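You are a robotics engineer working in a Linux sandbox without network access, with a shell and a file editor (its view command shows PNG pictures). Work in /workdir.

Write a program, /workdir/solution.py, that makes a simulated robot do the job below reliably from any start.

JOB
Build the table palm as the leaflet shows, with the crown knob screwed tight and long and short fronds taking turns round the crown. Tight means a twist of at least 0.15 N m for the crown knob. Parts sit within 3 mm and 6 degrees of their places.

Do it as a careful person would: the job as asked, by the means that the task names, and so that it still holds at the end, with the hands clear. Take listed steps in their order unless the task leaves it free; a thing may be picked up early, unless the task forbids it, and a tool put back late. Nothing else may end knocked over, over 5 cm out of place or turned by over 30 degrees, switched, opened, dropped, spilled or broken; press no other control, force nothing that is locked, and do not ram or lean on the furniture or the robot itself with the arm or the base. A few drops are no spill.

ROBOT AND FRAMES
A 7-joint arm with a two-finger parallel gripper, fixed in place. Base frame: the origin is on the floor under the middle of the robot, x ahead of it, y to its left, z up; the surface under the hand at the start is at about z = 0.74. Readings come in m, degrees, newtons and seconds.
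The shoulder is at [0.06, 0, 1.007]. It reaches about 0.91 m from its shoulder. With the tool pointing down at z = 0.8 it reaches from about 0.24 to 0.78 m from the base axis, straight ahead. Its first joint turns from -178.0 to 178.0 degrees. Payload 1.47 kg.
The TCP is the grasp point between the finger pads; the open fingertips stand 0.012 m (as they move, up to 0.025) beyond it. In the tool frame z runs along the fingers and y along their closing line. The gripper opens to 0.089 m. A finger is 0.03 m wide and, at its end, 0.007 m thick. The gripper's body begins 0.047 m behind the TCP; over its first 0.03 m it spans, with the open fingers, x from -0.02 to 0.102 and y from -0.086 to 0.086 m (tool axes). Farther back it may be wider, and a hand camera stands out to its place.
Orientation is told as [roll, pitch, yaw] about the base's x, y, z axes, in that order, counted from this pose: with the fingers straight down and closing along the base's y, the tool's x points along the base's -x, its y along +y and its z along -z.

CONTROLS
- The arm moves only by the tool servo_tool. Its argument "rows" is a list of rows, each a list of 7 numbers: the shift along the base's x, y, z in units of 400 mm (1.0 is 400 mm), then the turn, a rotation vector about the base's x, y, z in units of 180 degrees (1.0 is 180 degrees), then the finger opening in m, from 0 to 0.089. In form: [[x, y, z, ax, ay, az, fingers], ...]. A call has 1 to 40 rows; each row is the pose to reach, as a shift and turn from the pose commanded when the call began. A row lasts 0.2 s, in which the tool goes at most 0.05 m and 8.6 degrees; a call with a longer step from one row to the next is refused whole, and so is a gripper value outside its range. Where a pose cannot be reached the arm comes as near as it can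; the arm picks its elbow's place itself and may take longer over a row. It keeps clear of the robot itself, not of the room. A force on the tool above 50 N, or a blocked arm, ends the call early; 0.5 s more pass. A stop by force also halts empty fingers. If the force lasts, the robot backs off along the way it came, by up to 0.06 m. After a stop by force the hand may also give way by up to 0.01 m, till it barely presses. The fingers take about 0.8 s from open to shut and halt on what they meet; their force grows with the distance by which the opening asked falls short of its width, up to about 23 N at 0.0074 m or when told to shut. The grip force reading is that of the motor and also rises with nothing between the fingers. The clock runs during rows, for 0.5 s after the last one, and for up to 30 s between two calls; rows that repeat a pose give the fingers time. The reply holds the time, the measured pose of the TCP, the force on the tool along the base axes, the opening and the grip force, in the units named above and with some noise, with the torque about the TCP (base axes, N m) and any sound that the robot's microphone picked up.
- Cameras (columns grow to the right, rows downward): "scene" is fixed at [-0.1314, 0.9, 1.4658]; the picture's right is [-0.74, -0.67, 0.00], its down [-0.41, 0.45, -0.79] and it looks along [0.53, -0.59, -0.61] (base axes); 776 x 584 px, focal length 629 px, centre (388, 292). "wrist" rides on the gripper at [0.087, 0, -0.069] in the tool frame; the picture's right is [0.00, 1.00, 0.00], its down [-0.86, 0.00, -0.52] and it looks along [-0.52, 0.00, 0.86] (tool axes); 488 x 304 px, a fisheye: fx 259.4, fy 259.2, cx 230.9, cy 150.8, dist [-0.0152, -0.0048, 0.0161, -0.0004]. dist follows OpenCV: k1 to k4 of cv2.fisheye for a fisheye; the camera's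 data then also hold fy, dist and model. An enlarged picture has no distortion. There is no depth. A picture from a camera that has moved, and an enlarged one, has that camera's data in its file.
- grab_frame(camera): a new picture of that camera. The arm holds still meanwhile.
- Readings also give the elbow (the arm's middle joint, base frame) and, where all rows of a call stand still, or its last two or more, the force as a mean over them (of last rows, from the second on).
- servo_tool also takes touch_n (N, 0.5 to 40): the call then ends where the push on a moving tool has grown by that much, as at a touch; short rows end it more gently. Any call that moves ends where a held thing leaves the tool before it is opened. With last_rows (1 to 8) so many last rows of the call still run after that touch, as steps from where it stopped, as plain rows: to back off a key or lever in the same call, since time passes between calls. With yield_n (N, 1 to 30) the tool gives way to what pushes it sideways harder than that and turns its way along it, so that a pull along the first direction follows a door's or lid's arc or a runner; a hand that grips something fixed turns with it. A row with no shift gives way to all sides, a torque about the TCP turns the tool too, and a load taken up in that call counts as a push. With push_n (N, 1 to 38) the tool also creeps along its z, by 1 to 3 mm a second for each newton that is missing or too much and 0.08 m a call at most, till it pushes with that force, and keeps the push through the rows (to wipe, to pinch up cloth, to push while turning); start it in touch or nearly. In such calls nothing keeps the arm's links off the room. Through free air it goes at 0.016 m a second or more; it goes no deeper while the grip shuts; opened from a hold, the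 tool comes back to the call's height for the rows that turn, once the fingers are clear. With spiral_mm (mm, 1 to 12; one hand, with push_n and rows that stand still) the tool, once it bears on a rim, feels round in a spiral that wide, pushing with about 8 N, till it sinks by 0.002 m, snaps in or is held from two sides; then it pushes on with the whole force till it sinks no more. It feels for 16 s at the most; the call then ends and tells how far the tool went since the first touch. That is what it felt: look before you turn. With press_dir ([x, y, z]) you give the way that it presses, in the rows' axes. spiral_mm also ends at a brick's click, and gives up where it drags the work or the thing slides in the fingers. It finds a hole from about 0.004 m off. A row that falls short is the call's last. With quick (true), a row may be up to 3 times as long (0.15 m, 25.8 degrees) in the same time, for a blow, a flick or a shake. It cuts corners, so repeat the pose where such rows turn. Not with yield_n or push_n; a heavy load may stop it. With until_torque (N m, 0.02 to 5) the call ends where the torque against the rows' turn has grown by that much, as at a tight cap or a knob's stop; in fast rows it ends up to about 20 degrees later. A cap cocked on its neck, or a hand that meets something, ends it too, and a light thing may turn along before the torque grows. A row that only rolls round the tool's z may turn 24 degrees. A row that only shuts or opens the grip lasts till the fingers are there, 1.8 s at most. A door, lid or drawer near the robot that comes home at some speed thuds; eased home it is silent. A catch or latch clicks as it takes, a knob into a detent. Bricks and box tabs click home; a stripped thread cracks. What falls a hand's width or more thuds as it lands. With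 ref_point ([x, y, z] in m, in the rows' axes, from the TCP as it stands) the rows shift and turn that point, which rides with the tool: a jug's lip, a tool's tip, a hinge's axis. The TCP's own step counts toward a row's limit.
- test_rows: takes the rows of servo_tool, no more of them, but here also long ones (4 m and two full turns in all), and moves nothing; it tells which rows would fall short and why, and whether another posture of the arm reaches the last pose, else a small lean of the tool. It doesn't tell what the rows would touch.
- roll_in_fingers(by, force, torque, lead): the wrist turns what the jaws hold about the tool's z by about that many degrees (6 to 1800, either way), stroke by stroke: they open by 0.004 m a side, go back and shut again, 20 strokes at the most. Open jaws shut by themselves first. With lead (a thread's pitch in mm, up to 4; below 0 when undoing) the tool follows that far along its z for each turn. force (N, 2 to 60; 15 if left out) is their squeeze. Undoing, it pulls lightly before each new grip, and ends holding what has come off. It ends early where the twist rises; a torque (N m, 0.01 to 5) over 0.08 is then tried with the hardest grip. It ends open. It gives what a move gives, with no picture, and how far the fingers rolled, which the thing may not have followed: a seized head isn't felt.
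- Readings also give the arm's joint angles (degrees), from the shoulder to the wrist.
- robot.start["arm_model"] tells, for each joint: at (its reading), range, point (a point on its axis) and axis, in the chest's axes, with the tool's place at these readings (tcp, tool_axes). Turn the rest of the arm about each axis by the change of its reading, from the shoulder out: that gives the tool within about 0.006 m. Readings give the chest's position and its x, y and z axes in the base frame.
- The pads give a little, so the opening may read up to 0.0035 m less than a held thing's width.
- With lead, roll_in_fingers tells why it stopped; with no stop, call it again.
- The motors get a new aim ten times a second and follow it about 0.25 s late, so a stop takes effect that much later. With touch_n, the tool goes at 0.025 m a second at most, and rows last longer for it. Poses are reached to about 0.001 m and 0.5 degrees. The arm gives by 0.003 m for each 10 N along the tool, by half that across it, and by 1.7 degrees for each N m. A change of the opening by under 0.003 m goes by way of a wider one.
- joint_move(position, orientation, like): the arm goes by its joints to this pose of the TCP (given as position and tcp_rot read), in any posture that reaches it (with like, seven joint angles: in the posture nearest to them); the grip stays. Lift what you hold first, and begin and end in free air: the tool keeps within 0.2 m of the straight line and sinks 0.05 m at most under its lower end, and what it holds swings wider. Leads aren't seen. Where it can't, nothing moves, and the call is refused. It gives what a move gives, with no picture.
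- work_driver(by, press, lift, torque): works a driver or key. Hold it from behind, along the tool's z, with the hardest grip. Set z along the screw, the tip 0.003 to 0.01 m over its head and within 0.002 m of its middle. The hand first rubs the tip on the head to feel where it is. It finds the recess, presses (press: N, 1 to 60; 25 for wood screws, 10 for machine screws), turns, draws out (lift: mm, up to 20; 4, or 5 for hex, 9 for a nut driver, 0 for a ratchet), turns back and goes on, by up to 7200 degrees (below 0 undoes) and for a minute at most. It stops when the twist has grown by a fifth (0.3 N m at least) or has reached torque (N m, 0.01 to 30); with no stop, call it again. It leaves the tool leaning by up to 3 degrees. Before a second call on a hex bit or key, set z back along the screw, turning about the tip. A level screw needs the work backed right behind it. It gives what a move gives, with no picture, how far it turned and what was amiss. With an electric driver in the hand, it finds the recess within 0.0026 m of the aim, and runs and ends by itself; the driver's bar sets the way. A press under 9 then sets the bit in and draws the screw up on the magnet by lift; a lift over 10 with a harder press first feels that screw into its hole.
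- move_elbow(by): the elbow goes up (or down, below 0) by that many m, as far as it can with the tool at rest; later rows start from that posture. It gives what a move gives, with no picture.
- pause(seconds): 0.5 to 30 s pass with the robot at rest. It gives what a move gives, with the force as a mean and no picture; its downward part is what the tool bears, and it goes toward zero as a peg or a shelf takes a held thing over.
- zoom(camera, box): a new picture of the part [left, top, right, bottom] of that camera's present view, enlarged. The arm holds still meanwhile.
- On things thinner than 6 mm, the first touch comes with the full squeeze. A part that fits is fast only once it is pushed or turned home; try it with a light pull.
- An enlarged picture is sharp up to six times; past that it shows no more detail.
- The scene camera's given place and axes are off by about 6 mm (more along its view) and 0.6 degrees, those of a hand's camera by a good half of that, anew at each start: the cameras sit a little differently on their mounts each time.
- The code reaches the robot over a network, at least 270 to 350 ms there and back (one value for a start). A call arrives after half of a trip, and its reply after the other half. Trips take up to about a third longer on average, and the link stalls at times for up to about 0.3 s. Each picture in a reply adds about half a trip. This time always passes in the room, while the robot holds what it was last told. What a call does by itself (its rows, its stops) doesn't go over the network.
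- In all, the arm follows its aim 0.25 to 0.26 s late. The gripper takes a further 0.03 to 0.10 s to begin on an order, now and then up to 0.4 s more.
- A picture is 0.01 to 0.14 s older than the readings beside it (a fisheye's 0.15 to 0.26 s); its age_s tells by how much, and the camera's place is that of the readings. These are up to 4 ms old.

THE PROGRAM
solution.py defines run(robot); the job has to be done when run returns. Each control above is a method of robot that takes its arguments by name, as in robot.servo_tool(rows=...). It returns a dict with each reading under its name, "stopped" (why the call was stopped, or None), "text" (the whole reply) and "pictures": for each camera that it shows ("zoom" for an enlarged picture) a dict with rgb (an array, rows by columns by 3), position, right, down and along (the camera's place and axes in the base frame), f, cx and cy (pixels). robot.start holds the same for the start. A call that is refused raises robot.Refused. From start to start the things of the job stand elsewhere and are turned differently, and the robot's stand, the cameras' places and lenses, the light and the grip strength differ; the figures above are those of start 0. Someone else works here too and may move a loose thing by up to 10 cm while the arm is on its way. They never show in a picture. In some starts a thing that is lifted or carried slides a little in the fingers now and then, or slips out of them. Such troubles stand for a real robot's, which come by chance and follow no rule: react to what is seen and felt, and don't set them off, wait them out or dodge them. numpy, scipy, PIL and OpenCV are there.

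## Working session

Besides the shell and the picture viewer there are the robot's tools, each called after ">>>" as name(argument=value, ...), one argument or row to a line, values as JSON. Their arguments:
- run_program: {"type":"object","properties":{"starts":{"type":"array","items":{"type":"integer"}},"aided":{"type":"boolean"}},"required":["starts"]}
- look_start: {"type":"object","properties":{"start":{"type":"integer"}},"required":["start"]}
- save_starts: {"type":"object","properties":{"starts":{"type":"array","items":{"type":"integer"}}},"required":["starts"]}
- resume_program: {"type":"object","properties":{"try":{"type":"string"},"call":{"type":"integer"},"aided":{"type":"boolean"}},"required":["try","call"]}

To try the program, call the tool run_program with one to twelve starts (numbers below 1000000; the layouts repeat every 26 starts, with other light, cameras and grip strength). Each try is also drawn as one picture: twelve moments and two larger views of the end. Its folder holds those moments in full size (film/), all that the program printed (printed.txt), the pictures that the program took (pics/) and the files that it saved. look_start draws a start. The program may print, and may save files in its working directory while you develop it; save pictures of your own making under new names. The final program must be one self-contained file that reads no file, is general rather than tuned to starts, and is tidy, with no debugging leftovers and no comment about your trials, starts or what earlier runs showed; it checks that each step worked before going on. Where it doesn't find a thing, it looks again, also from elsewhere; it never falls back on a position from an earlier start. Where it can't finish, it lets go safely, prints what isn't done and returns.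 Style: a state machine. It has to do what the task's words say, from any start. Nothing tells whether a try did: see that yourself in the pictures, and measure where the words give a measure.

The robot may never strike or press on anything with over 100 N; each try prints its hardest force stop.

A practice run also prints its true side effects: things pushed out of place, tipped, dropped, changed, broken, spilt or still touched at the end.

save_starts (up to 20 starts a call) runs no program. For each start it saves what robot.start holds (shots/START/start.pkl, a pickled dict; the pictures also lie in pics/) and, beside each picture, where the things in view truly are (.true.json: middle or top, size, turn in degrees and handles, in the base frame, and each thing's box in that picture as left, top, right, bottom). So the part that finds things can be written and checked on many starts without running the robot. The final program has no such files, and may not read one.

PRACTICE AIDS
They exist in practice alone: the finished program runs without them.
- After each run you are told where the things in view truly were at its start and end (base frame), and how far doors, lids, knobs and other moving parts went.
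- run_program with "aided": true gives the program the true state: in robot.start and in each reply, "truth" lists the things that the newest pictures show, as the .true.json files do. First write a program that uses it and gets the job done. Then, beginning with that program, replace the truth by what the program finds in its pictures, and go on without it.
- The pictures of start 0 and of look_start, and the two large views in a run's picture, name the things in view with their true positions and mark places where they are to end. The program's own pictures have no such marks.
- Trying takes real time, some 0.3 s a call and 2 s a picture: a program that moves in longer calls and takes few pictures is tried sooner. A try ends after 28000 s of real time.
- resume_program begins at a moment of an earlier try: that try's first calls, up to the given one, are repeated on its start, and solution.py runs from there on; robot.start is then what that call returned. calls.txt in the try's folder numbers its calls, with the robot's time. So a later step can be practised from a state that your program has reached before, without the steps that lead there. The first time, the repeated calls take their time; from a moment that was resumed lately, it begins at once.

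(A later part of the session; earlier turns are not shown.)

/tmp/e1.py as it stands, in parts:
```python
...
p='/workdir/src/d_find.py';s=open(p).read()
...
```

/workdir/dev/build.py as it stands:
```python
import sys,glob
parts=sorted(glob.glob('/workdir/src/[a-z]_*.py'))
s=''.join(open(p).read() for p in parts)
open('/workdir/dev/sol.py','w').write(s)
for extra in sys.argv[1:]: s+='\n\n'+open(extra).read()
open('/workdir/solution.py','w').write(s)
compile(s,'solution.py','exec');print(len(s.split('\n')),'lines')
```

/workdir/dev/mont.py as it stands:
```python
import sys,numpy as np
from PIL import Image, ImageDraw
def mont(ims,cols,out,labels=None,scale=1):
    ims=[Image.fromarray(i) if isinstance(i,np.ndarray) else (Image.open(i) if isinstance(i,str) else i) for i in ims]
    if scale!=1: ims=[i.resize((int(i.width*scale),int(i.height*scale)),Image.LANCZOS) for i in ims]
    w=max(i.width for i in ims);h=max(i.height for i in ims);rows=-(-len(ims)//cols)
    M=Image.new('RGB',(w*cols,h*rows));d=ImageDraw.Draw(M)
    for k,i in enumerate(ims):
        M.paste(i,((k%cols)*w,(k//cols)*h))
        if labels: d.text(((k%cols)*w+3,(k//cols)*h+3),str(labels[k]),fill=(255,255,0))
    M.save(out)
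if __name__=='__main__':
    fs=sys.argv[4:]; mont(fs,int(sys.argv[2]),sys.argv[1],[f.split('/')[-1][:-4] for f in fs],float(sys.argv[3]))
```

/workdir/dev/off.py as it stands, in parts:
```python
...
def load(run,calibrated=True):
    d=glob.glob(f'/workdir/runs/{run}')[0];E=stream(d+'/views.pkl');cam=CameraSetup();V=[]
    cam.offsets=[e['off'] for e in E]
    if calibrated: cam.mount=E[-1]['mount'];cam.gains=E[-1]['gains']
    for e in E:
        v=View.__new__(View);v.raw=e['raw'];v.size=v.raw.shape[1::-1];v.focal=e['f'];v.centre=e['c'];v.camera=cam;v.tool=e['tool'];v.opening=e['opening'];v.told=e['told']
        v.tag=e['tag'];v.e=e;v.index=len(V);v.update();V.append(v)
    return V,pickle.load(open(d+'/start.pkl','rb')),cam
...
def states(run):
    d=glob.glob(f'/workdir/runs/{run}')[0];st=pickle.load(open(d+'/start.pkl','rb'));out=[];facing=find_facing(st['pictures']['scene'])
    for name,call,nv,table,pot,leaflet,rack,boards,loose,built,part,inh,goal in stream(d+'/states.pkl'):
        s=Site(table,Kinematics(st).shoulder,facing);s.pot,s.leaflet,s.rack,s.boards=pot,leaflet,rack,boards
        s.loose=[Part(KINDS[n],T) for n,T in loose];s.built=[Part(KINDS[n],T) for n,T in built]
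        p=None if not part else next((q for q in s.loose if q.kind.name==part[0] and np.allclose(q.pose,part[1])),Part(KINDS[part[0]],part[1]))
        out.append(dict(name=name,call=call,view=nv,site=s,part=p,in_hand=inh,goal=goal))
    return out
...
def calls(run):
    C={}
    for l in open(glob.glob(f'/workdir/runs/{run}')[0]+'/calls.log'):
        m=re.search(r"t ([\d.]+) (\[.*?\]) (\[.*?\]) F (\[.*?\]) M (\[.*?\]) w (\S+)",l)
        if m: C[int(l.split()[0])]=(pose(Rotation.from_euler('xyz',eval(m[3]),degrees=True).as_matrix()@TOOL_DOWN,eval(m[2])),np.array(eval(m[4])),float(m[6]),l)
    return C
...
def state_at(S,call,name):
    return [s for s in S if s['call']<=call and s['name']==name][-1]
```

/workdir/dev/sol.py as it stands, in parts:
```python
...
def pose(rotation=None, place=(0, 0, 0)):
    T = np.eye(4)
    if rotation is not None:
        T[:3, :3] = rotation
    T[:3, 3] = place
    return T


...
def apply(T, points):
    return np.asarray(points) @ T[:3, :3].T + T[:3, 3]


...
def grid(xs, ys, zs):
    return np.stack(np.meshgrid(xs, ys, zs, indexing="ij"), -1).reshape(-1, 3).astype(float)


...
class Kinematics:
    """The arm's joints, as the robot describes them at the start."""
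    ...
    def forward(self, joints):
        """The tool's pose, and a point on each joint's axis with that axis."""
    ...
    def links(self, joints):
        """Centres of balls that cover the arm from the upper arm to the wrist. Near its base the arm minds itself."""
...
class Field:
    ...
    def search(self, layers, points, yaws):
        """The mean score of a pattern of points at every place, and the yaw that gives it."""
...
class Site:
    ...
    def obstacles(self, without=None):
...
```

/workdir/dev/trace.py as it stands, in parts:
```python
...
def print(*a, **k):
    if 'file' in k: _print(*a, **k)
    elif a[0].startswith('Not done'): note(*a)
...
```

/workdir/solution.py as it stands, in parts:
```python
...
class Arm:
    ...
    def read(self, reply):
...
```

```bash
cd /workdir && cat src/g_plan.py
```

```text
# ---------------------------------------------------------------- choosing how to hold a part and where to put it

RELEASE = 0.008


class Hold:
    """A way to hold a part: the tool's pose in the part's frame, and the part's width between the fingers."""

    def __init__(self, rotation, contact, aside, depth, width, cost, about=0):
        """The contact lies aside of the pads' middle line and by depth within the fingertips.

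        A round part is held alike from all sides: about tells from which, and its goals are meant for the plain hold.
        """
        self.plain = pose(rotation, contact + rotation @ [-aside, 0, depth - finger_tip(width)])
        self.grasp = pose(spin(about * Z)) @ self.plain
        self.pivot, self.width, self.cost = contact, width, cost

    def as_held(self, in_hand):
        """This hold with the part as it really sits in the hand."""
        hold = copy.copy(self)
        hold.grasp, hold.plain = inverse(in_hand), self.plain @ inverse(in_hand @ self.grasp)
        return hold


def leaning(tilt):
    """The tool leaning from straight down, with the camera on its upper side for a tilt above 0."""
    return frame(heading(0, tilt - 90), heading(0, tilt))


@functools.lru_cache(None)
def upright_holds(kind):
    """Across a round part that stands on the table, from above or leaning."""
    holds = []
    for azimuth, tilt in itertools.product(range(0, 360, 15), (0, 10, 20, 30, 40, -10, -20)):
        aside = -np.clip(0.0004 * tilt, -0.008, 0.008)
        _, cosine, sine = heading(90, abs(tilt))
        depth = (kind.grip_height - kind.tip_height - (0.015 - abs(aside)) * sine) / cosine
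        holds.append(Hold(leaning(tilt), kind.grip_height * Z, aside, depth, kind.width, abs(tilt) / 8, azimuth))
    return holds


@functools.lru_cache(None)
def turning_holds(kind):
    """Across a round part from any direction, so that the wrist can tip it; or on its two faces, to get it out of a corner."""
    contacts = [(kind.grip_height, kind.width, 0)] + [(0.014, 0.034, 3)] * (kind is SECTION)
    holds = [(leaning(tilt), height * Z, aside, depth, width, cost + 300 * (0.014 - depth + abs(aside)))
             for (height, width, cost), tilt, aside, depth in itertools.product(
                 contacts, range(-180, 180, 10), (-0.009, 0, 0.009), (0.005, 0.014))]
    holds += [(frame(side * X, camera * Y), kind.middle, 0, depth, kind.height, 8 - 300 * depth)
              for side, camera, depth in itertools.product((1, -1), (1, -1), (-0.004, 0.002, 0.008))]
    return [Hold(*hold, azimuth) for hold in holds for azimuth in range(0, 360, 15)]


def sparing(kind, holds):
    """The holds in which the hand keeps off the blade, dearer the closer the fingers or the camera come to it."""
    for hold in holds:
        room = min(kind.blade.hand(hold.grasp, hold.width + spare, Planner.APPROACH) for spare in (0, 0.016))
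        hold.cost += 6 * max(1 - room / 0.004, 0) ** 2 if room > 0 else np.inf
        hold.cost += 3 * (too_near(kind.cloud, apply(hold.grasp, CAMERA[:3, 3])) > 0.2)
    return [hold for hold in holds if hold.cost < np.inf]


@functools.lru_cache(None)
def flank_holds(kind):
    """On the two flanks of a frond's stalk, from any side, and best with the camera on the side of the blade."""
    holds, stalk = [], np.linspace(kind.heel, kind.neck, 40)
    places = np.arange(-0.005, 0.027, 0.0035)
    for lean, camera, tips in itertools.product(range(-180, 180, 10), (1, -1), grid(places, [0], places)):
        hold = Hold(frame(heading(0, lean - 90), camera * heading(0, lean)), tips, 0, 0, Frond.THICKNESS, 0.0)
        x, _, z = apply(inverse(hold.grasp), stalk).T
        depth = finger_tip(hold.width) - z
        covered = (np.abs(x) < 0.013) & (depth > 0.001)
        length = covered.mean() * np.linalg.norm(kind.neck - kind.heel)
        if length > 0.012 and 0.004 < depth[covered].mean() < 0.018 and abs(x[covered].mean()) < 0.008:
            hold.pivot = stalk[covered].mean(0)
            hold.cost = 600 * max(0.022 - length, 0) + 80 * np.linalg.norm(hold.pivot) + 1.5 * (camera < 0)
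            holds.append(hold)
    return sparing(kind, holds)


@functools.lru_cache(None)
def edge_holds(kind):
    """On the back and the belly of a frond's stalk, for a frond that lies on its side."""
    holds, along = [], unit(kind.neck - kind.heel)
    for side, camera, lean, share, aside, depth in itertools.product(
            (1, -1), (1, -1), range(-60, 61, 10), (0.35, 0.5, 0.65), (-0.008, -0.004, 0, 0.004, 0.008), (0.002, 0.005, 0.008)):
        _, cosine, sine = heading(90, lean)
        rotation = frame(-cosine * side * Y - sine * along, camera * (cosine * along - sine * side * Y))
        holds.append(Hold(rotation, kind.heel + share * (kind.neck - kind.heel), aside, depth, Frond.BREADTH,
                          8 + 500 * (0.008 - depth) + 200 * abs(aside) + 3 * (camera < 0) + 3 * (lean < 0)))
    return sparing(kind, holds)


def frond_holds(kind, lying):
    return flank_holds(kind) if abs(lying[2, 1]) < 0.7 else edge_holds(kind)


def levelling(frond):
    """The least roll of a frond about its stalk after which fingers that shut level meet two sides of the stalk squarely."""
    kind = frond.kind
    along = unit(kind.neck - kind.heel)
    roll = np.degrees(np.arctan2(frond.pose[2, 1], frond.pose[2, :3] @ np.cross(along, Y)))
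    return nudged(np.eye(4), np.r_[0, 0, 0, (90 * round(roll / 90) - roll) * along], kind.heel)


def aligning(frond, shoulder):
    """The levelling of a frond with a swing that brings its stalk more into line with the arm, so that the hand can lean out to it."""
    heel, neck = apply(frond.pose, np.array([frond.kind.heel, frond.kind.neck]))
    swing = np.clip(wrap(2 * (azimuth_of(heel - shoulder) - azimuth_of(neck - heel))) / 2, -35, 35)
    return inverse(frond.pose) @ nudged(frond.pose, np.r_[0, 0, 0, swing * Z], (frond.kind.heel + frond.kind.neck) / 2) @ levelling(frond)


def parked(holder, yaw):
    """A frond as it stands in this holder."""
    return holder @ pose(spin(yaw * Z), (Frond.TAB - HOLDER_HEIGHT) * Z)


def on_tip(kind, place, yaw, pitch):
    """A frond with the tip of its blade on this place."""
    turn = spin(yaw * Z) @ spin(pitch * Y)
    return pose(turn, place - (turn @ kind.tip) * [1, 1, 0] - (kind.blade_cloud @ turn[2]).min() * Z)


def laying_down(kind, hold, goal, shares, press=0.0):
    """Tool poses that swing a frond from the tip of its blade down onto its belly, while it turns between the pads."""
    start, on_pads = goal @ hold.grasp, apply(inverse(hold.grasp), hold.pivot)
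    yaw, pitch = azimuth_of(goal[:3, 1]) - 90, np.degrees(np.arctan2(-goal[2, 0], goal[2, 2]))
    tip = apply(goal, kind.tip) * [1, 1, 0] + apply(goal, kind.blade_cloud)[:, 2].min() * Z
    rising = unit(np.cross(start[:3, 2], -Z)) * max(angle_between(start[:3, 2], -Z) - 25, 0)
    path = []
    for share in shares:
        pivot = apply(on_tip(kind, tip, yaw, pitch + share * (kind.belly_pitch + 5 - pitch)), hold.pivot)
        turn = spin(share ** 1.5 * rising) @ start[:3, :3]
        path.append(pose(turn, pivot + press * unit(tip - pivot) - turn @ on_pads))
    return path


def backed(tool, distance):
    return shifted(tool, -distance * tool[:3, 2])


def tightness(room):
    """The cost of having only so much room."""
    return np.inf if room < 0 else 12 * max(1 - room / 0.008, 0) ** 2 + 2 * max(1 - room / 0.025, 0)


class Plan:
    """How to pick a part up, how it turns as the fingers shut, and the pose to bring it to."""

    def __init__(self, hold, opening, twist, goal, cost):
        self.hold, self.opening, self.twist, self.goal, self.cost = hold, opening, twist, goal, cost


class Planner:
    """Finds the holds that leave the hand most room, both where a part lies and where it is to go."""
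    APPROACH, DROP, OVER_ROD = 0.055, 0.007, 0.025

    def __init__(self, arm, site, part, failed=(), twist=np.eye(4), holds=None, spare=0.016):
        self.arm, self.site, self.part, self.holds, self.spare = arm, site, part, holds, spare
        self.twist, self.lying = twist, part.pose @ twist
        self.failed = [tool for tool in failed if gap(tool, part.pose)[0] < 0.1]
        self.obstacles = site.obstacles(without=part)

    def effort(self, *tools):
        """The cost of the arm's postures for these tool poses."""
        model, cost = self.arm.joints_model, 0.0
        for tool in tools:
            joints = model.posture(tool)
            room = self.arm.elbow_room(self.obstacles, joints)
            if room < 0.005:
                return np.inf
            cost = max(cost, 12 * model.strain(joints) ** 2 + abs(joints[6]) / 120 + abs(joints[2]) / 15 + tightness(room / 4))
        return cost

    def effort_to_pick(self, hold):
        tool = self.lying @ hold.grasp
        lifted = shifted(tool, self.APPROACH * Z)
        return self.effort(tool, backed(tool, self.APPROACH), lifted) + tightness(self.obstacles.hand(lifted, hold.width))

    def picks(self):
        """The holds that the hand has room for where the part lies, with cost and opening, the cheapest first."""
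        around, picks = self.obstacles.within(self.part.middle, 0.3), []
        for hold in self.holds or self.usual_holds():
            tool = self.lying @ hold.grasp
            if tool[2, 2] > -0.3 or (self.holds and abs(tool[2, 1]) > 0.55):
                continue
            cost = hold.cost + 20 * abs(tool[2, 1]) * bool(self.holds) + 10 * sum(gap(tool, other)[0] < 0.015 and gap(tool, other)[1] < 25 for other in self.failed)
            opening = hold.width + self.spare
            wide = tightness(around.hand(tool, opening, self.APPROACH))
            narrow = np.inf if wide < 3 else 3 + tightness(around.hand(tool, opening - 0.007, self.APPROACH))
            if min(wide, narrow) < np.inf:
                picks.append((cost + min(wide, narrow), opening - 0.007 * (narrow < wide), hold))
        return sorted(picks, key=lambda pick: pick[0])

    def usual_holds(self):
        kind = self.part.kind
        return frond_holds(kind, self.lying) if isinstance(kind, Frond) else upright_holds(kind)

    def best(self, goals, picks=None, limit=np.inf, steepest=72, onward=lambda hold, goal: []):
        """The cheapest plan that brings the part to one of the goals, or None. onward gives the tool's poses from there on."""
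        def crowding(around, tools):
            cost = 0.0
            for tool, spare in itertools.product(tools, (RELEASE, 0)):
                if cost < np.inf:
                    cost = max(cost, tightness(around.hand(tool, hold.width + spare, self.APPROACH)))
            return cost

        surroundings = [self.obstacles.within(goal[:3, 3], 0.28) for goal in goals]
        best, tried, downs = None, 0, np.reshape([-goal[2, :3] for goal in goals], (-1, 3))
        for cost, opening, hold in self.picks if picks is None else picks:
            if cost >= limit or tried > 400:
                break
            ends = [(crowding(surroundings[k], [goals[k] @ hold.plain]), goals[k], surroundings[k])
                    for k in np.flatnonzero(downs @ hold.plain[:3, 2] > np.cos(np.radians(steepest)))]
            ends = sorted((end for end in ends if cost + end[0] < limit), key=lambda end: end[0])
            if not ends:
                continue
            cost += self.effort_to_pick(hold) if self.arm.load is None else 0
            tried += 1
            for extra, goal, around in ends:
                if cost + extra < limit - 1:
                    end, later = goal @ hold.plain, onward(hold, goal)
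                    over = shifted(end, (self.OVER_ROD if self.part.kind is KNOB else 0.05) * Z)
                    total = cost + max(extra, crowding(around, later)) + self.effort(end, over, *later)
                    tried += 1
                    if total < limit:
                        best, limit = Plan(hold, opening, self.twist, end @ inverse(hold.grasp), total), total
        return best

    def can_pick(self):
        return any(cost + self.effort_to_pick(hold) < 28 for cost, _, hold in self.picks[:25])

    def on_rod(self, height):
        return [pose(spin(yaw * Z), [*self.site.pot[:2, 3], height]) for yaw in range(0, 360, 30)]

    def to_thread(self):
        return self.best(self.on_rod(self.site.pot[2, 3] + Site.ROD_LENGTH))

    def to_screw(self):
        straight = [pick for pick in self.picks if pick[2].grasp[2, 2] < -0.999]
        return self.best(self.on_rod(self.site.pot[2, 3] + Site.ROD_LENGTH), straight)

    def to_plant(self):
        return self.best(self.site.free_slots(self.part.kind), limit=55,
                         onward=lambda hold, goal: [shifted(goal @ hold.grasp, 0.03 * Z)])

    def to_park(self):
        """Into an empty holder, from where the frond can be taken in another hold."""
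        taken = [self.site.holder_of(part) for part in self.site.loose]
        goals = [parked(holder, yaw) for holder in self.site.holders() for yaw in (0, 180)
                 if not any(other is not None and gap(other, holder)[0] < 0.01 for other in taken)
                 and not (self.part.cornered and self.site.from_palm(holder[:3, 3]) < 0.1)]
        blade = self.part.kind.blade_cloud
        return self.best([goal for goal in goals if self.obstacles.cloud(apply(goal, blade)) > 0.006])

    def free_places(self, radius, count):
        """The places on the table, in easy reach, that have most room round them; best not beyond the palm."""
        shoulder = self.site.shoulder * [1, 1, 0]
        places = np.array([shoulder + r * heading(self.site.facing + bearing)
                           for r in np.arange(0.3, 0.67, 0.02) for bearing in range(-70, 71, 2)])
        places[:, 2] = self.site.floor(places)
        level = np.array([np.ptp(self.site.floor(place + circle(radius, count=16))) == 0 for place in places])
        standing = self.obstacles.points[self.obstacles.points[:, 2] > self.site.table + BOARD_HEIGHT + 0.002]
        room = np.minimum(cKDTree(standing[:, :2]).query(places[:, :2])[0], 1.5 * self.site.inside(places))
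        if isinstance(self.part.kind, Frond):
            room = np.minimum(room, self.site.from_palm(places))
        passing = self.site.from_palm(np.linspace(self.part.middle, places, 20))
        beyond = passing.min(0) < min(passing[0, 0] - 0.02, 0.03)
        score = (np.minimum(room, radius + 0.07) - 0.04 * ~level - 0.05 * beyond
                 - 0.03 * np.linalg.norm(places - self.part.middle, axis=1))
        chosen = []
        for place in places[np.argsort(-score)]:
            if len(chosen) < count and all(np.linalg.norm(place - other) > 0.06 for other in chosen):
                chosen.append(place)
        return chosen

    def may_lie(self, T):
        """Whether the part would lie there on one level, well on the table and clear of all else."""
        points = apply(T, self.part.kind.cloud)
        return (np.ptp(self.site.floor(points)) == 0 and self.site.inside(points).min() > 0.01
                and self.obstacles.cloud(points + 0.025 * Z) > 0.015)

    def to_turn_over(self):
        """Onto the tip of its blade at a free place, best leaning a little to the side of its belly."""
        kind = self.part.kind
        tips = [(place + 0.06 * heading(yaw), yaw) for place in self.free_places(0.07, 4) for yaw in range(0, 360, 30)]
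        tips = [tip for tip in tips if self.may_lie(on_tip(kind, *tip, kind.belly_pitch))][:24]
        x, _, z = kind.tip - (kind.heel + kind.neck) / 2
        for lean, limit in ((-14, 18), (-4, 24), (6, 35), (16, np.inf)):
            goals = [on_tip(kind, *tip, 90 + np.degrees(np.arctan2(z, x)) + lean) for tip in tips]
            plan = self.best(goals, self.picks[:150], limit, 88, lambda hold, goal: laying_down(kind, hold, goal, (0.5, 1)))
            if plan is not None:
                return plan
        return None

    def to_stand(self, picks=None):
        """A round part to a free place, so nearly upright that it settles so; else onto its side, as a first step."""
        kind, places = self.part.kind, self.free_places(0.04, 3)
        most = 15 if kind.width < 1.5 * kind.height else 30
        steps = [((0,), 18, 62), ((15, -15), 22, 62), ((0, most, -most), np.inf, 72)]
        if self.part.tilt > 150 or not self.part.moved:
            steps += [((kind.tilts[1], -kind.tilts[1]), limit, steepest) for limit, steepest in ((22, 62), (np.inf, 72))]
        for tilts, limit, steepest in steps:
            goals = [kind.resting(tilt, azimuth_of(place - self.site.shoulder) + turn, place + self.DROP * Z)
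                     for place, tilt, turn in itertools.product(places, tilts, range(0, 360, 45))]
            plan = self.best(goals, picks, limit, steepest)
            if plan is not None:
                return plan
        return None

    def to_move(self, picks=None):
        """To a free place. A frond best stays as it lies, or on its belly if it stood, and so that it can be set upright from there."""
        kind = self.part.kind
        if isinstance(kind, Round):
            return self.to_stand(picks)
        places = self.free_places(kind.reach, 4)
        best = spin(kind.belly_pitch * Y) if self.lying[2, 2] > 0.9 else self.lying[:3, :3]
        for lying, drop in [(best, 0)] + [(rest[:3, :3], self.DROP) for rest in kind.rests[:-1] if picks]:
            goals, rest = [], max(kind.rests[:-1], key=lambda rest: rest[2, :3] @ lying[2])
            later = sorted((hold for hold in frond_holds(kind, rest) if hold.grasp[2, 2] < -0.4 and (rest @ hold.grasp)[2, 2] < -0.8),
                           key=lambda hold: hold.cost)[:1]
            for place, turn in itertools.product(places, (0, 40, -40, 80, -80, 130, -130)):
                goal = pose(spin((azimuth_of(place - self.site.shoulder) + turn - azimuth_of(lying[:, 0])) * Z) @ lying)
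                lowest = apply(goal, kind.points)[:, 2].min()
                goals.append(shifted(goal, place - apply(goal, kind.middle) * [1, 1, 0] + (drop - lowest) * Z))
            plan = self.best([goal for goal in goals if self.may_lie(goal)], picks,
                             onward=lambda _, goal: [shifted(backed(goal @ hold.grasp, self.APPROACH), 0.02 * Z) for hold in later])
            if plan is not None:
                return plan
        return None

    def way_up(self, tool, width):
        """The level shift after which the part is lifted without catching under anything."""
        def cost(aside):
            path = np.vstack([np.linspace(0, aside, 8), aside + np.linspace(0, 0.06 * Z, 15)]) + 0.004 * Z
            near = self.obstacles.tree.query(np.vstack([cloud + shift for shift in path]), distance_upper_bound=0.004)[0]
            return np.isfinite(near).sum() + 200 * np.linalg.norm(aside)

        cloud = self.part.cloud
        asides = [distance * heading(azimuth) for distance in (0.015, 0.03, 0.05) for azimuth in range(0, 360, 30)]
        return min([np.zeros(3)] + [aside for aside in asides if all(
            self.obstacles.hand(shifted(tool, share * aside + 0.004 * Z), width, self.APPROACH) > 0.002 for share in (0.5, 1))], key=cost)


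def plan_haul(arm, site):
    """A hold on the top of the rod, or on the knob, and the least shift that brings the pot to bare table in easy reach; or None."""
    pot, obstacles = site.pot[:3, 3], site.obstacles()
    outward, loose = azimuth_of(pot - site.shoulder), np.vstack([part.cloud for part in site.loose])
    shifts = (-length * heading(outward + turn) for length in np.arange(0.015, 0.15, 0.005) for turn in (0, 20, -20, 40, -40))
    shifts = (shift for shift in shifts if site.reach_to(pot + shift) < Site.EASY_REACH - 0.01
              and np.linalg.norm((loose - pot - shift)[:, :2], axis=1).min() > POT_RADIUS + 0.012
              and np.isin(site.floor(pot + shift + circle(GRAVEL_RADIUS)), (site.table, pot[2])).all())
    width, low = KNOB.width if site.has_knob() else 2 * Site.ROD_RADIUS, (site.seat() - pot[2] + 0.004) * Z
    holds = (Hold(leaning(tilt), low, 0, -0.015 * np.tan(np.radians(tilt)), width, 0, outward + turn)
             for tilt in (15, 30) for turn in (0, 20, -20, 40, -40))
    holds = (hold for hold in holds if obstacles.hand(shifted(hold.grasp, pot), width + 0.02, Planner.APPROACH) > 0.002
             and arm.joints_model.is_easy(shifted(hold.grasp, pot + Planner.APPROACH * Z)))
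    return next(zip(holds, shifts), None)
```

```bash
cd /workdir && export OMP_NUM_THREADS=1 && cat > /tmp/t1.py <<'E'
import sys;sys.path.insert(0,'/workdir/dev')
from off import *
S=states('027_start25');st=pickle.load(open('/workdir/runs/027_start25/start.pkl','rb'))
s=state_at(S,953,'pick');site=s['site'];K=Kinematics(st)
J=np.array([4,33,7,110,50,34,128.]);L=K.links(J)
print('pot',site.pot[:3,3],'leaflet',site.leaflet[:3,3],[ (p.kind.name,p.pose[:3,3]) for p in site.built][-6:])
print([(p.kind.name,p.pose[:3,3]) for p in site.loose])
ob=site.obstacles(s['part'])
d,i=ob.tree.query(L)
for l,dd,ii in zip(L,d,i): print(l,round(dd-0.047-ob.margins[ii],4),ob.points[ii])
print(K.forward(J)[1])
E
python /tmp/t1.py; grep -n '' runs/027_start25/notes.txt | awk -F: '$0 ~ /^[0-9]+:(9[2-6][0-9]) /' | cut -c1-220 | head -40
```

```text
pot [0.3459 0.1297 0.7781] leaflet [0.6079 0.5231 0.7401] [('long frond', array([0.361 , 0.1448, 0.9516])), ('long frond', array([0.3308, 0.1447, 0.9516])), ('long frond', array([0.3309, 0.1145, 0.9516])), ('long frond', array([0.3611, 0.1146, 0.9516])), ('short frond', array([0.3458, 0.151 , 0.9516])), ('short frond', array([0.3673, 0.1298, 0.9516]))]
[('short frond', array([0.6438, 0.1883, 0.7494])), ('short frond', array([ 0.2731, -0.0606,  0.7664]))]
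[0.3377 0.0482 1.2851] 0.2181 [0.1277 0.0182 1.11  ]
[0.3628 0.0549 1.2511] 0.1996 [0.4306 0.1068 1.0197]
[0.3879 0.0615 1.2171] 0.1597 [0.4342 0.1068 1.0208]
[0.413  0.0682 1.183 ] 0.1209 [0.4378 0.1071 1.0216]
[0.4381 0.0749 1.149 ] 0.084 [0.4447 0.1083 1.0225]
[0.4632 0.0816 1.115 ] 0.0505 [0.4511 0.1102 1.0225]
[0.4883 0.0883 1.0809] 0.0244 [0.457  0.1129 1.0217]
[0.5134 0.0949 1.0469] 0.0136 [0.467  0.1208 1.0178]
[0.5385 0.1016 1.0129] 0.0264 [0.4709 0.1301 1.0168]
[0.5604 0.1003 0.9772] 0.0553 [0.4709 0.1301 1.0168]
[0.5814 0.0976 0.9406] 0.09 [0.4562 0.0493 0.9681]
[0.1868 0.0439 1.214 ] 0.0653 [0.1277 0.0182 1.11  ]
[0.2133 0.0458 1.2549] 0.1136 [0.1277 0.0182 1.11  ]
[0.2565 0.0552 1.2266] 0.1206 [0.1277 0.0182 1.11  ]
[0.3099 0.0086 1.2568] 0.1753 [0.1301 0.0001 1.11  ]
[0.335  0.0153 1.2228] 0.1774 [0.1301 0.0001 1.11  ]
[0.3601 0.022  1.1888] 0.1549 [0.4306 0.1068 1.0197]
[0.3852 0.0286 1.1548] 0.1155 [0.4306 0.1068 1.0197]
[0.4103 0.0353 1.1207] 0.0782 [0.4342 0.1068 1.0208]
[0.4354 0.042  1.0867] 0.0451 [0.4378 0.1071 1.0216]
[0.4605 0.0487 1.0527] 0.0216 [0.4447 0.1083 1.0225]
[0.4856 0.0554 1.0186] 0.0086 [0.4524 0.058  0.9741]
[0.5107 0.0621 0.9846] 0.0112 [0.4552 0.0522 0.9702]
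[0.5406 0.0721 0.9571] 0.0412 [0.4562 0.0493 0.9681]
[0.5715 0.0835 0.9305] 0.0787 [0.4571 0.0435 0.964 ]
[ 0.1988 -0.0249  1.2093] 0.0654 [ 0.1277 -0.018   1.11  ]
[ 0.2253 -0.023   1.2503] 0.114 [ 0.1277 -0.018   1.11  ]
[ 0.2685 -0.0136  1.2219] 0.1215 [0.1301 0.0001 1.11  ]
[0.5899 0.0449 0.9862] 0.0876 [0.4571 0.0435 0.964 ]
[0.5961 0.0699 0.9451] 0.0958 [0.4571 0.0435 0.964 ]
[0.6023 0.0949 0.9039] 0.1184 [0.4571 0.0435 0.964 ]
[[0.0601 0.0001 1.0069]
 [0.0601 0.0001 1.0069]
 [0.2193 0.0114 1.2526]
 [0.2625 0.0208 1.2242]
 [0.5246 0.0818 0.9987]
 [0.5246 0.0818 0.9987]
 [0.6023 0.0949 0.9039]]
```

View /workdir/runs/027_start25/film/10_1732s.png

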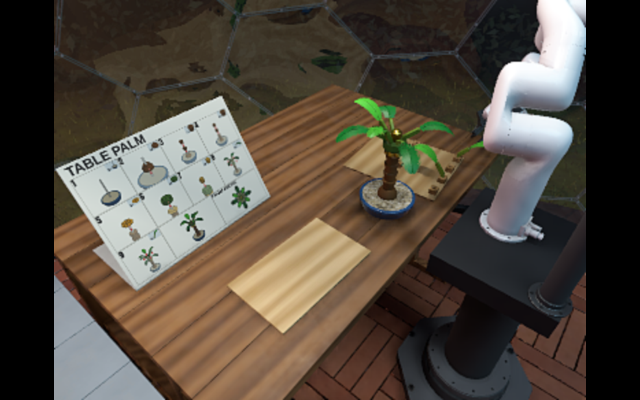

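```bash
cd /workdir && export OMP_NUM_THREADS=1 && cat > /tmp/t2.py <<'E'
import sys;sys.path.insert(0,'/workdir/dev')
from off import *
import os
res=[]
for d in sorted(glob.glob('/workdir/runs/02[4567]_*')):
    run=os.path.basename(d)
    try: S=states(run)
    except Exception as e: print(run,e);continue
    st=pickle.load(open(d+'/start.pkl','rb'));K=Kinematics(st);C=calls(run)
    k=0;tree=None
    for n in sorted(C):
        m=re.search(r'J (\[.*?\])',C[n][3])
        if not m: continue
        while k+1<len(S) and S[k+1]['call']<=n: k+=1;tree=None
        site=S[k]['site']
        if site.pot is None: continue
        if tree is None:
            P=np.vstack([apply(site.pot, grid([0],[0],np.arange(0,0.184,0.004)))]+[p.cloud for p in site.built]);tree=cKDTree(P)
        J=np.array(eval(m[1]),float);_,pts,ax=K.forward(J)
        L=K.links(J);dd,ii=tree.query(L);j=dd.argmin()
        if dd[j]-0.047<0.035:
            F=np.column_stack([ax[4],np.cross(ax[5],ax[4]),ax[5]])
            res.append((dd[j]-0.047,run,n,j,(P[ii[j]]-pts[4])@F,J[5],'leant' in C[n][3]))
res.sort(key=lambda r:r[0])
for r in res[:50]: print(round(r[0],4),*r[1:])
E
python /tmp/t2.py; grep -l "leant on" runs/*/calls.log
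```

```text
024_start0 [Errno 2] No such file or directory: '/workdir/runs/024_start0/start.pkl'
0.0015 026_start22 797 8 [ 0.0304 -0.0202  0.06  ] 76.0 False
0.0086 027_start25 953 21 [-0.0265  0.0381 -0.0651] 34.0 True
0.0086 027_start25 954 21 [-0.0265  0.0381 -0.0651] 34.0 True
0.0086 027_start25 955 21 [-0.0265  0.0381 -0.0651] 34.0 True
0.0086 027_start25 956 21 [-0.0265  0.0381 -0.0651] 34.0 True
0.0097 027_start69 926 8 [ 0.0136 -0.0551  0.0262] 78.0 False
0.0133 027_start25 1080 5 [0.0848 0.0162 0.067 ] 36.0 False
0.0133 027_start25 1081 5 [0.0848 0.0162 0.067 ] 36.0 False
0.0136 027_start23 228 23 [-0.0063  0.059  -0.0405] 66.0 False
0.0136 027_start23 229 23 [-0.0063  0.059  -0.0405] 66.0 False
0.0136 027_start23 230 23 [-0.0063  0.059  -0.0405] 66.0 False
0.0139 027_start25 957 22 [-0.0175  0.0364 -0.0737] 35.0 True
0.0151 026_start13 1237 19 [-0.1686  0.0497 -0.0651] 91.0 False
0.0151 026_start13 1238 19 [-0.1686  0.0497 -0.0651] 91.0 False
0.0155 027_start25 1084 5 [0.0884 0.0033 0.0715] 34.0 False
0.0156 026_start13 1233 18 [-0.2155  0.0587 -0.0498] 106.0 False
0.0156 026_start13 1234 18 [-0.2155  0.0587 -0.0498] 106.0 False
0.0159 027_start23 231 23 [-0.009   0.0612 -0.0396] 68.0 False
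0.0159 027_start23 232 23 [-0.009   0.0612 -0.0396] 68.0 False
0.0161 027_start25 1082 5 [0.0847 0.0173 0.0696] 36.0 False
0.0161 027_start25 1083 5 [0.0847 0.0173 0.0696] 36.0 False
0.0165 027_start40 212 23 [ 0.0073  0.0691 -0.0155] 58.0 False
0.0166 027_start40 209 23 [ 0.0028  0.0664 -0.0154] 58.0 False
0.0166 027_start40 210 23 [ 0.0028  0.0664 -0.0154] 58.0 False
0.017 026_start22 361 23 [ 0.0241  0.0667 -0.0225] 45.0 False
0.0172 027_start40 211 23 [ 0.0073  0.0691 -0.0155] 57.0 False
0.0173 027_start40 208 23 [ 0.0028  0.0664 -0.0154] 57.0 False
0.0189 026_start13 1230 18 [-0.2139  0.0624 -0.0492] 103.0 False
0.0192 025_start140 1086 21 [-0.0412 -0.0119 -0.0931] 80.0 False
0.0194 027_start47 505 7 [-0.0495  0.0408  0.0799] 69.0 False
0.0194 027_start47 508 7 [-0.0495  0.0408  0.0799] 69.0 False
0.0205 026_start13 1232 18 [-0.2123  0.0597 -0.0596] 105.0 False
0.0207 025_start140 1083 21 [-0.0342  0.0411 -0.0811] 77.0 False
0.0207 025_start140 1084 21 [-0.0342  0.0411 -0.0811] 77.0 False
0.0207 025_start140 1085 21 [-0.0342  0.0411 -0.0811] 77.0 False
0.0207 027_start25 958 22 [-0.0041  0.0506 -0.0727] 37.0 True
0.0208 026_start13 1231 18 [-0.2119  0.0609 -0.0576] 105.0 False
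0.0209 026_start22 796 8 [ 0.0209 -0.0507  0.0682] 72.0 False
0.021 027_start25 725 24 [ 0.0677 -0.0102 -0.0732] -6.0 False
0.0214 027_start47 504 7 [-0.0485  0.0429  0.0809] 68.0 False
0.0218 027_start25 952 22 [ 0.0086  0.0574 -0.0649] 38.0 False
0.0219 026_start13 1239 19 [-0.1647  0.0556 -0.0681] 90.0 False
0.0219 026_start13 1240 19 [-0.1647  0.0556 -0.0681] 90.0 False
0.0219 026_start13 1241 19 [-0.1647  0.0556 -0.0681] 91.0 False
0.0219 025_start140 1087 21 [-0.0383  0.0143 -0.0952] 85.0 False
0.0219 025_start140 1088 21 [-0.0383  0.0143 -0.0952] 85.0 False
0.022 027_start23 713 10 [0.0968 0.0303 0.0714] 71.0 False
0.0224 027_start48 378 23 [ 0.0249  0.0724 -0.0173] 45.0 False
0.0226 027_start25 162 22 [ 0.1273 -0.0802 -0.0254] 37.0 False
0.023 026_start13 1236 19 [-0.1816  0.0632 -0.0563] 100.0 False
runs/015_start0/calls.log
runs/017_start26/calls.log
runs/018_start55/calls.log
runs/020_start111/calls.log
runs/020_start113/calls.log
runs/020_start115/calls.log
runs/027_start25/calls.log
```

```bash
cd /workdir && python dev/build.py dev/dbg.py dev/trace.py && python -c "import ast;ast.parse(open('solution.py').read())" && tail -5 solution.py && cp -r src /tmp/src_029
```

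```text
2836 lines
Arm.weight, Arm.ease_grip = _w, _e
Job.PATIENCE = 8
_JOB = [None]
def run(robot):
    _JOB[0] = Job(Spy(robot)); _JOB[0].run(); note('END', len(_JOB[0].site.built), _JOB[0].arm.reply['time'], 'cpu', round(_time.process_time()))
```

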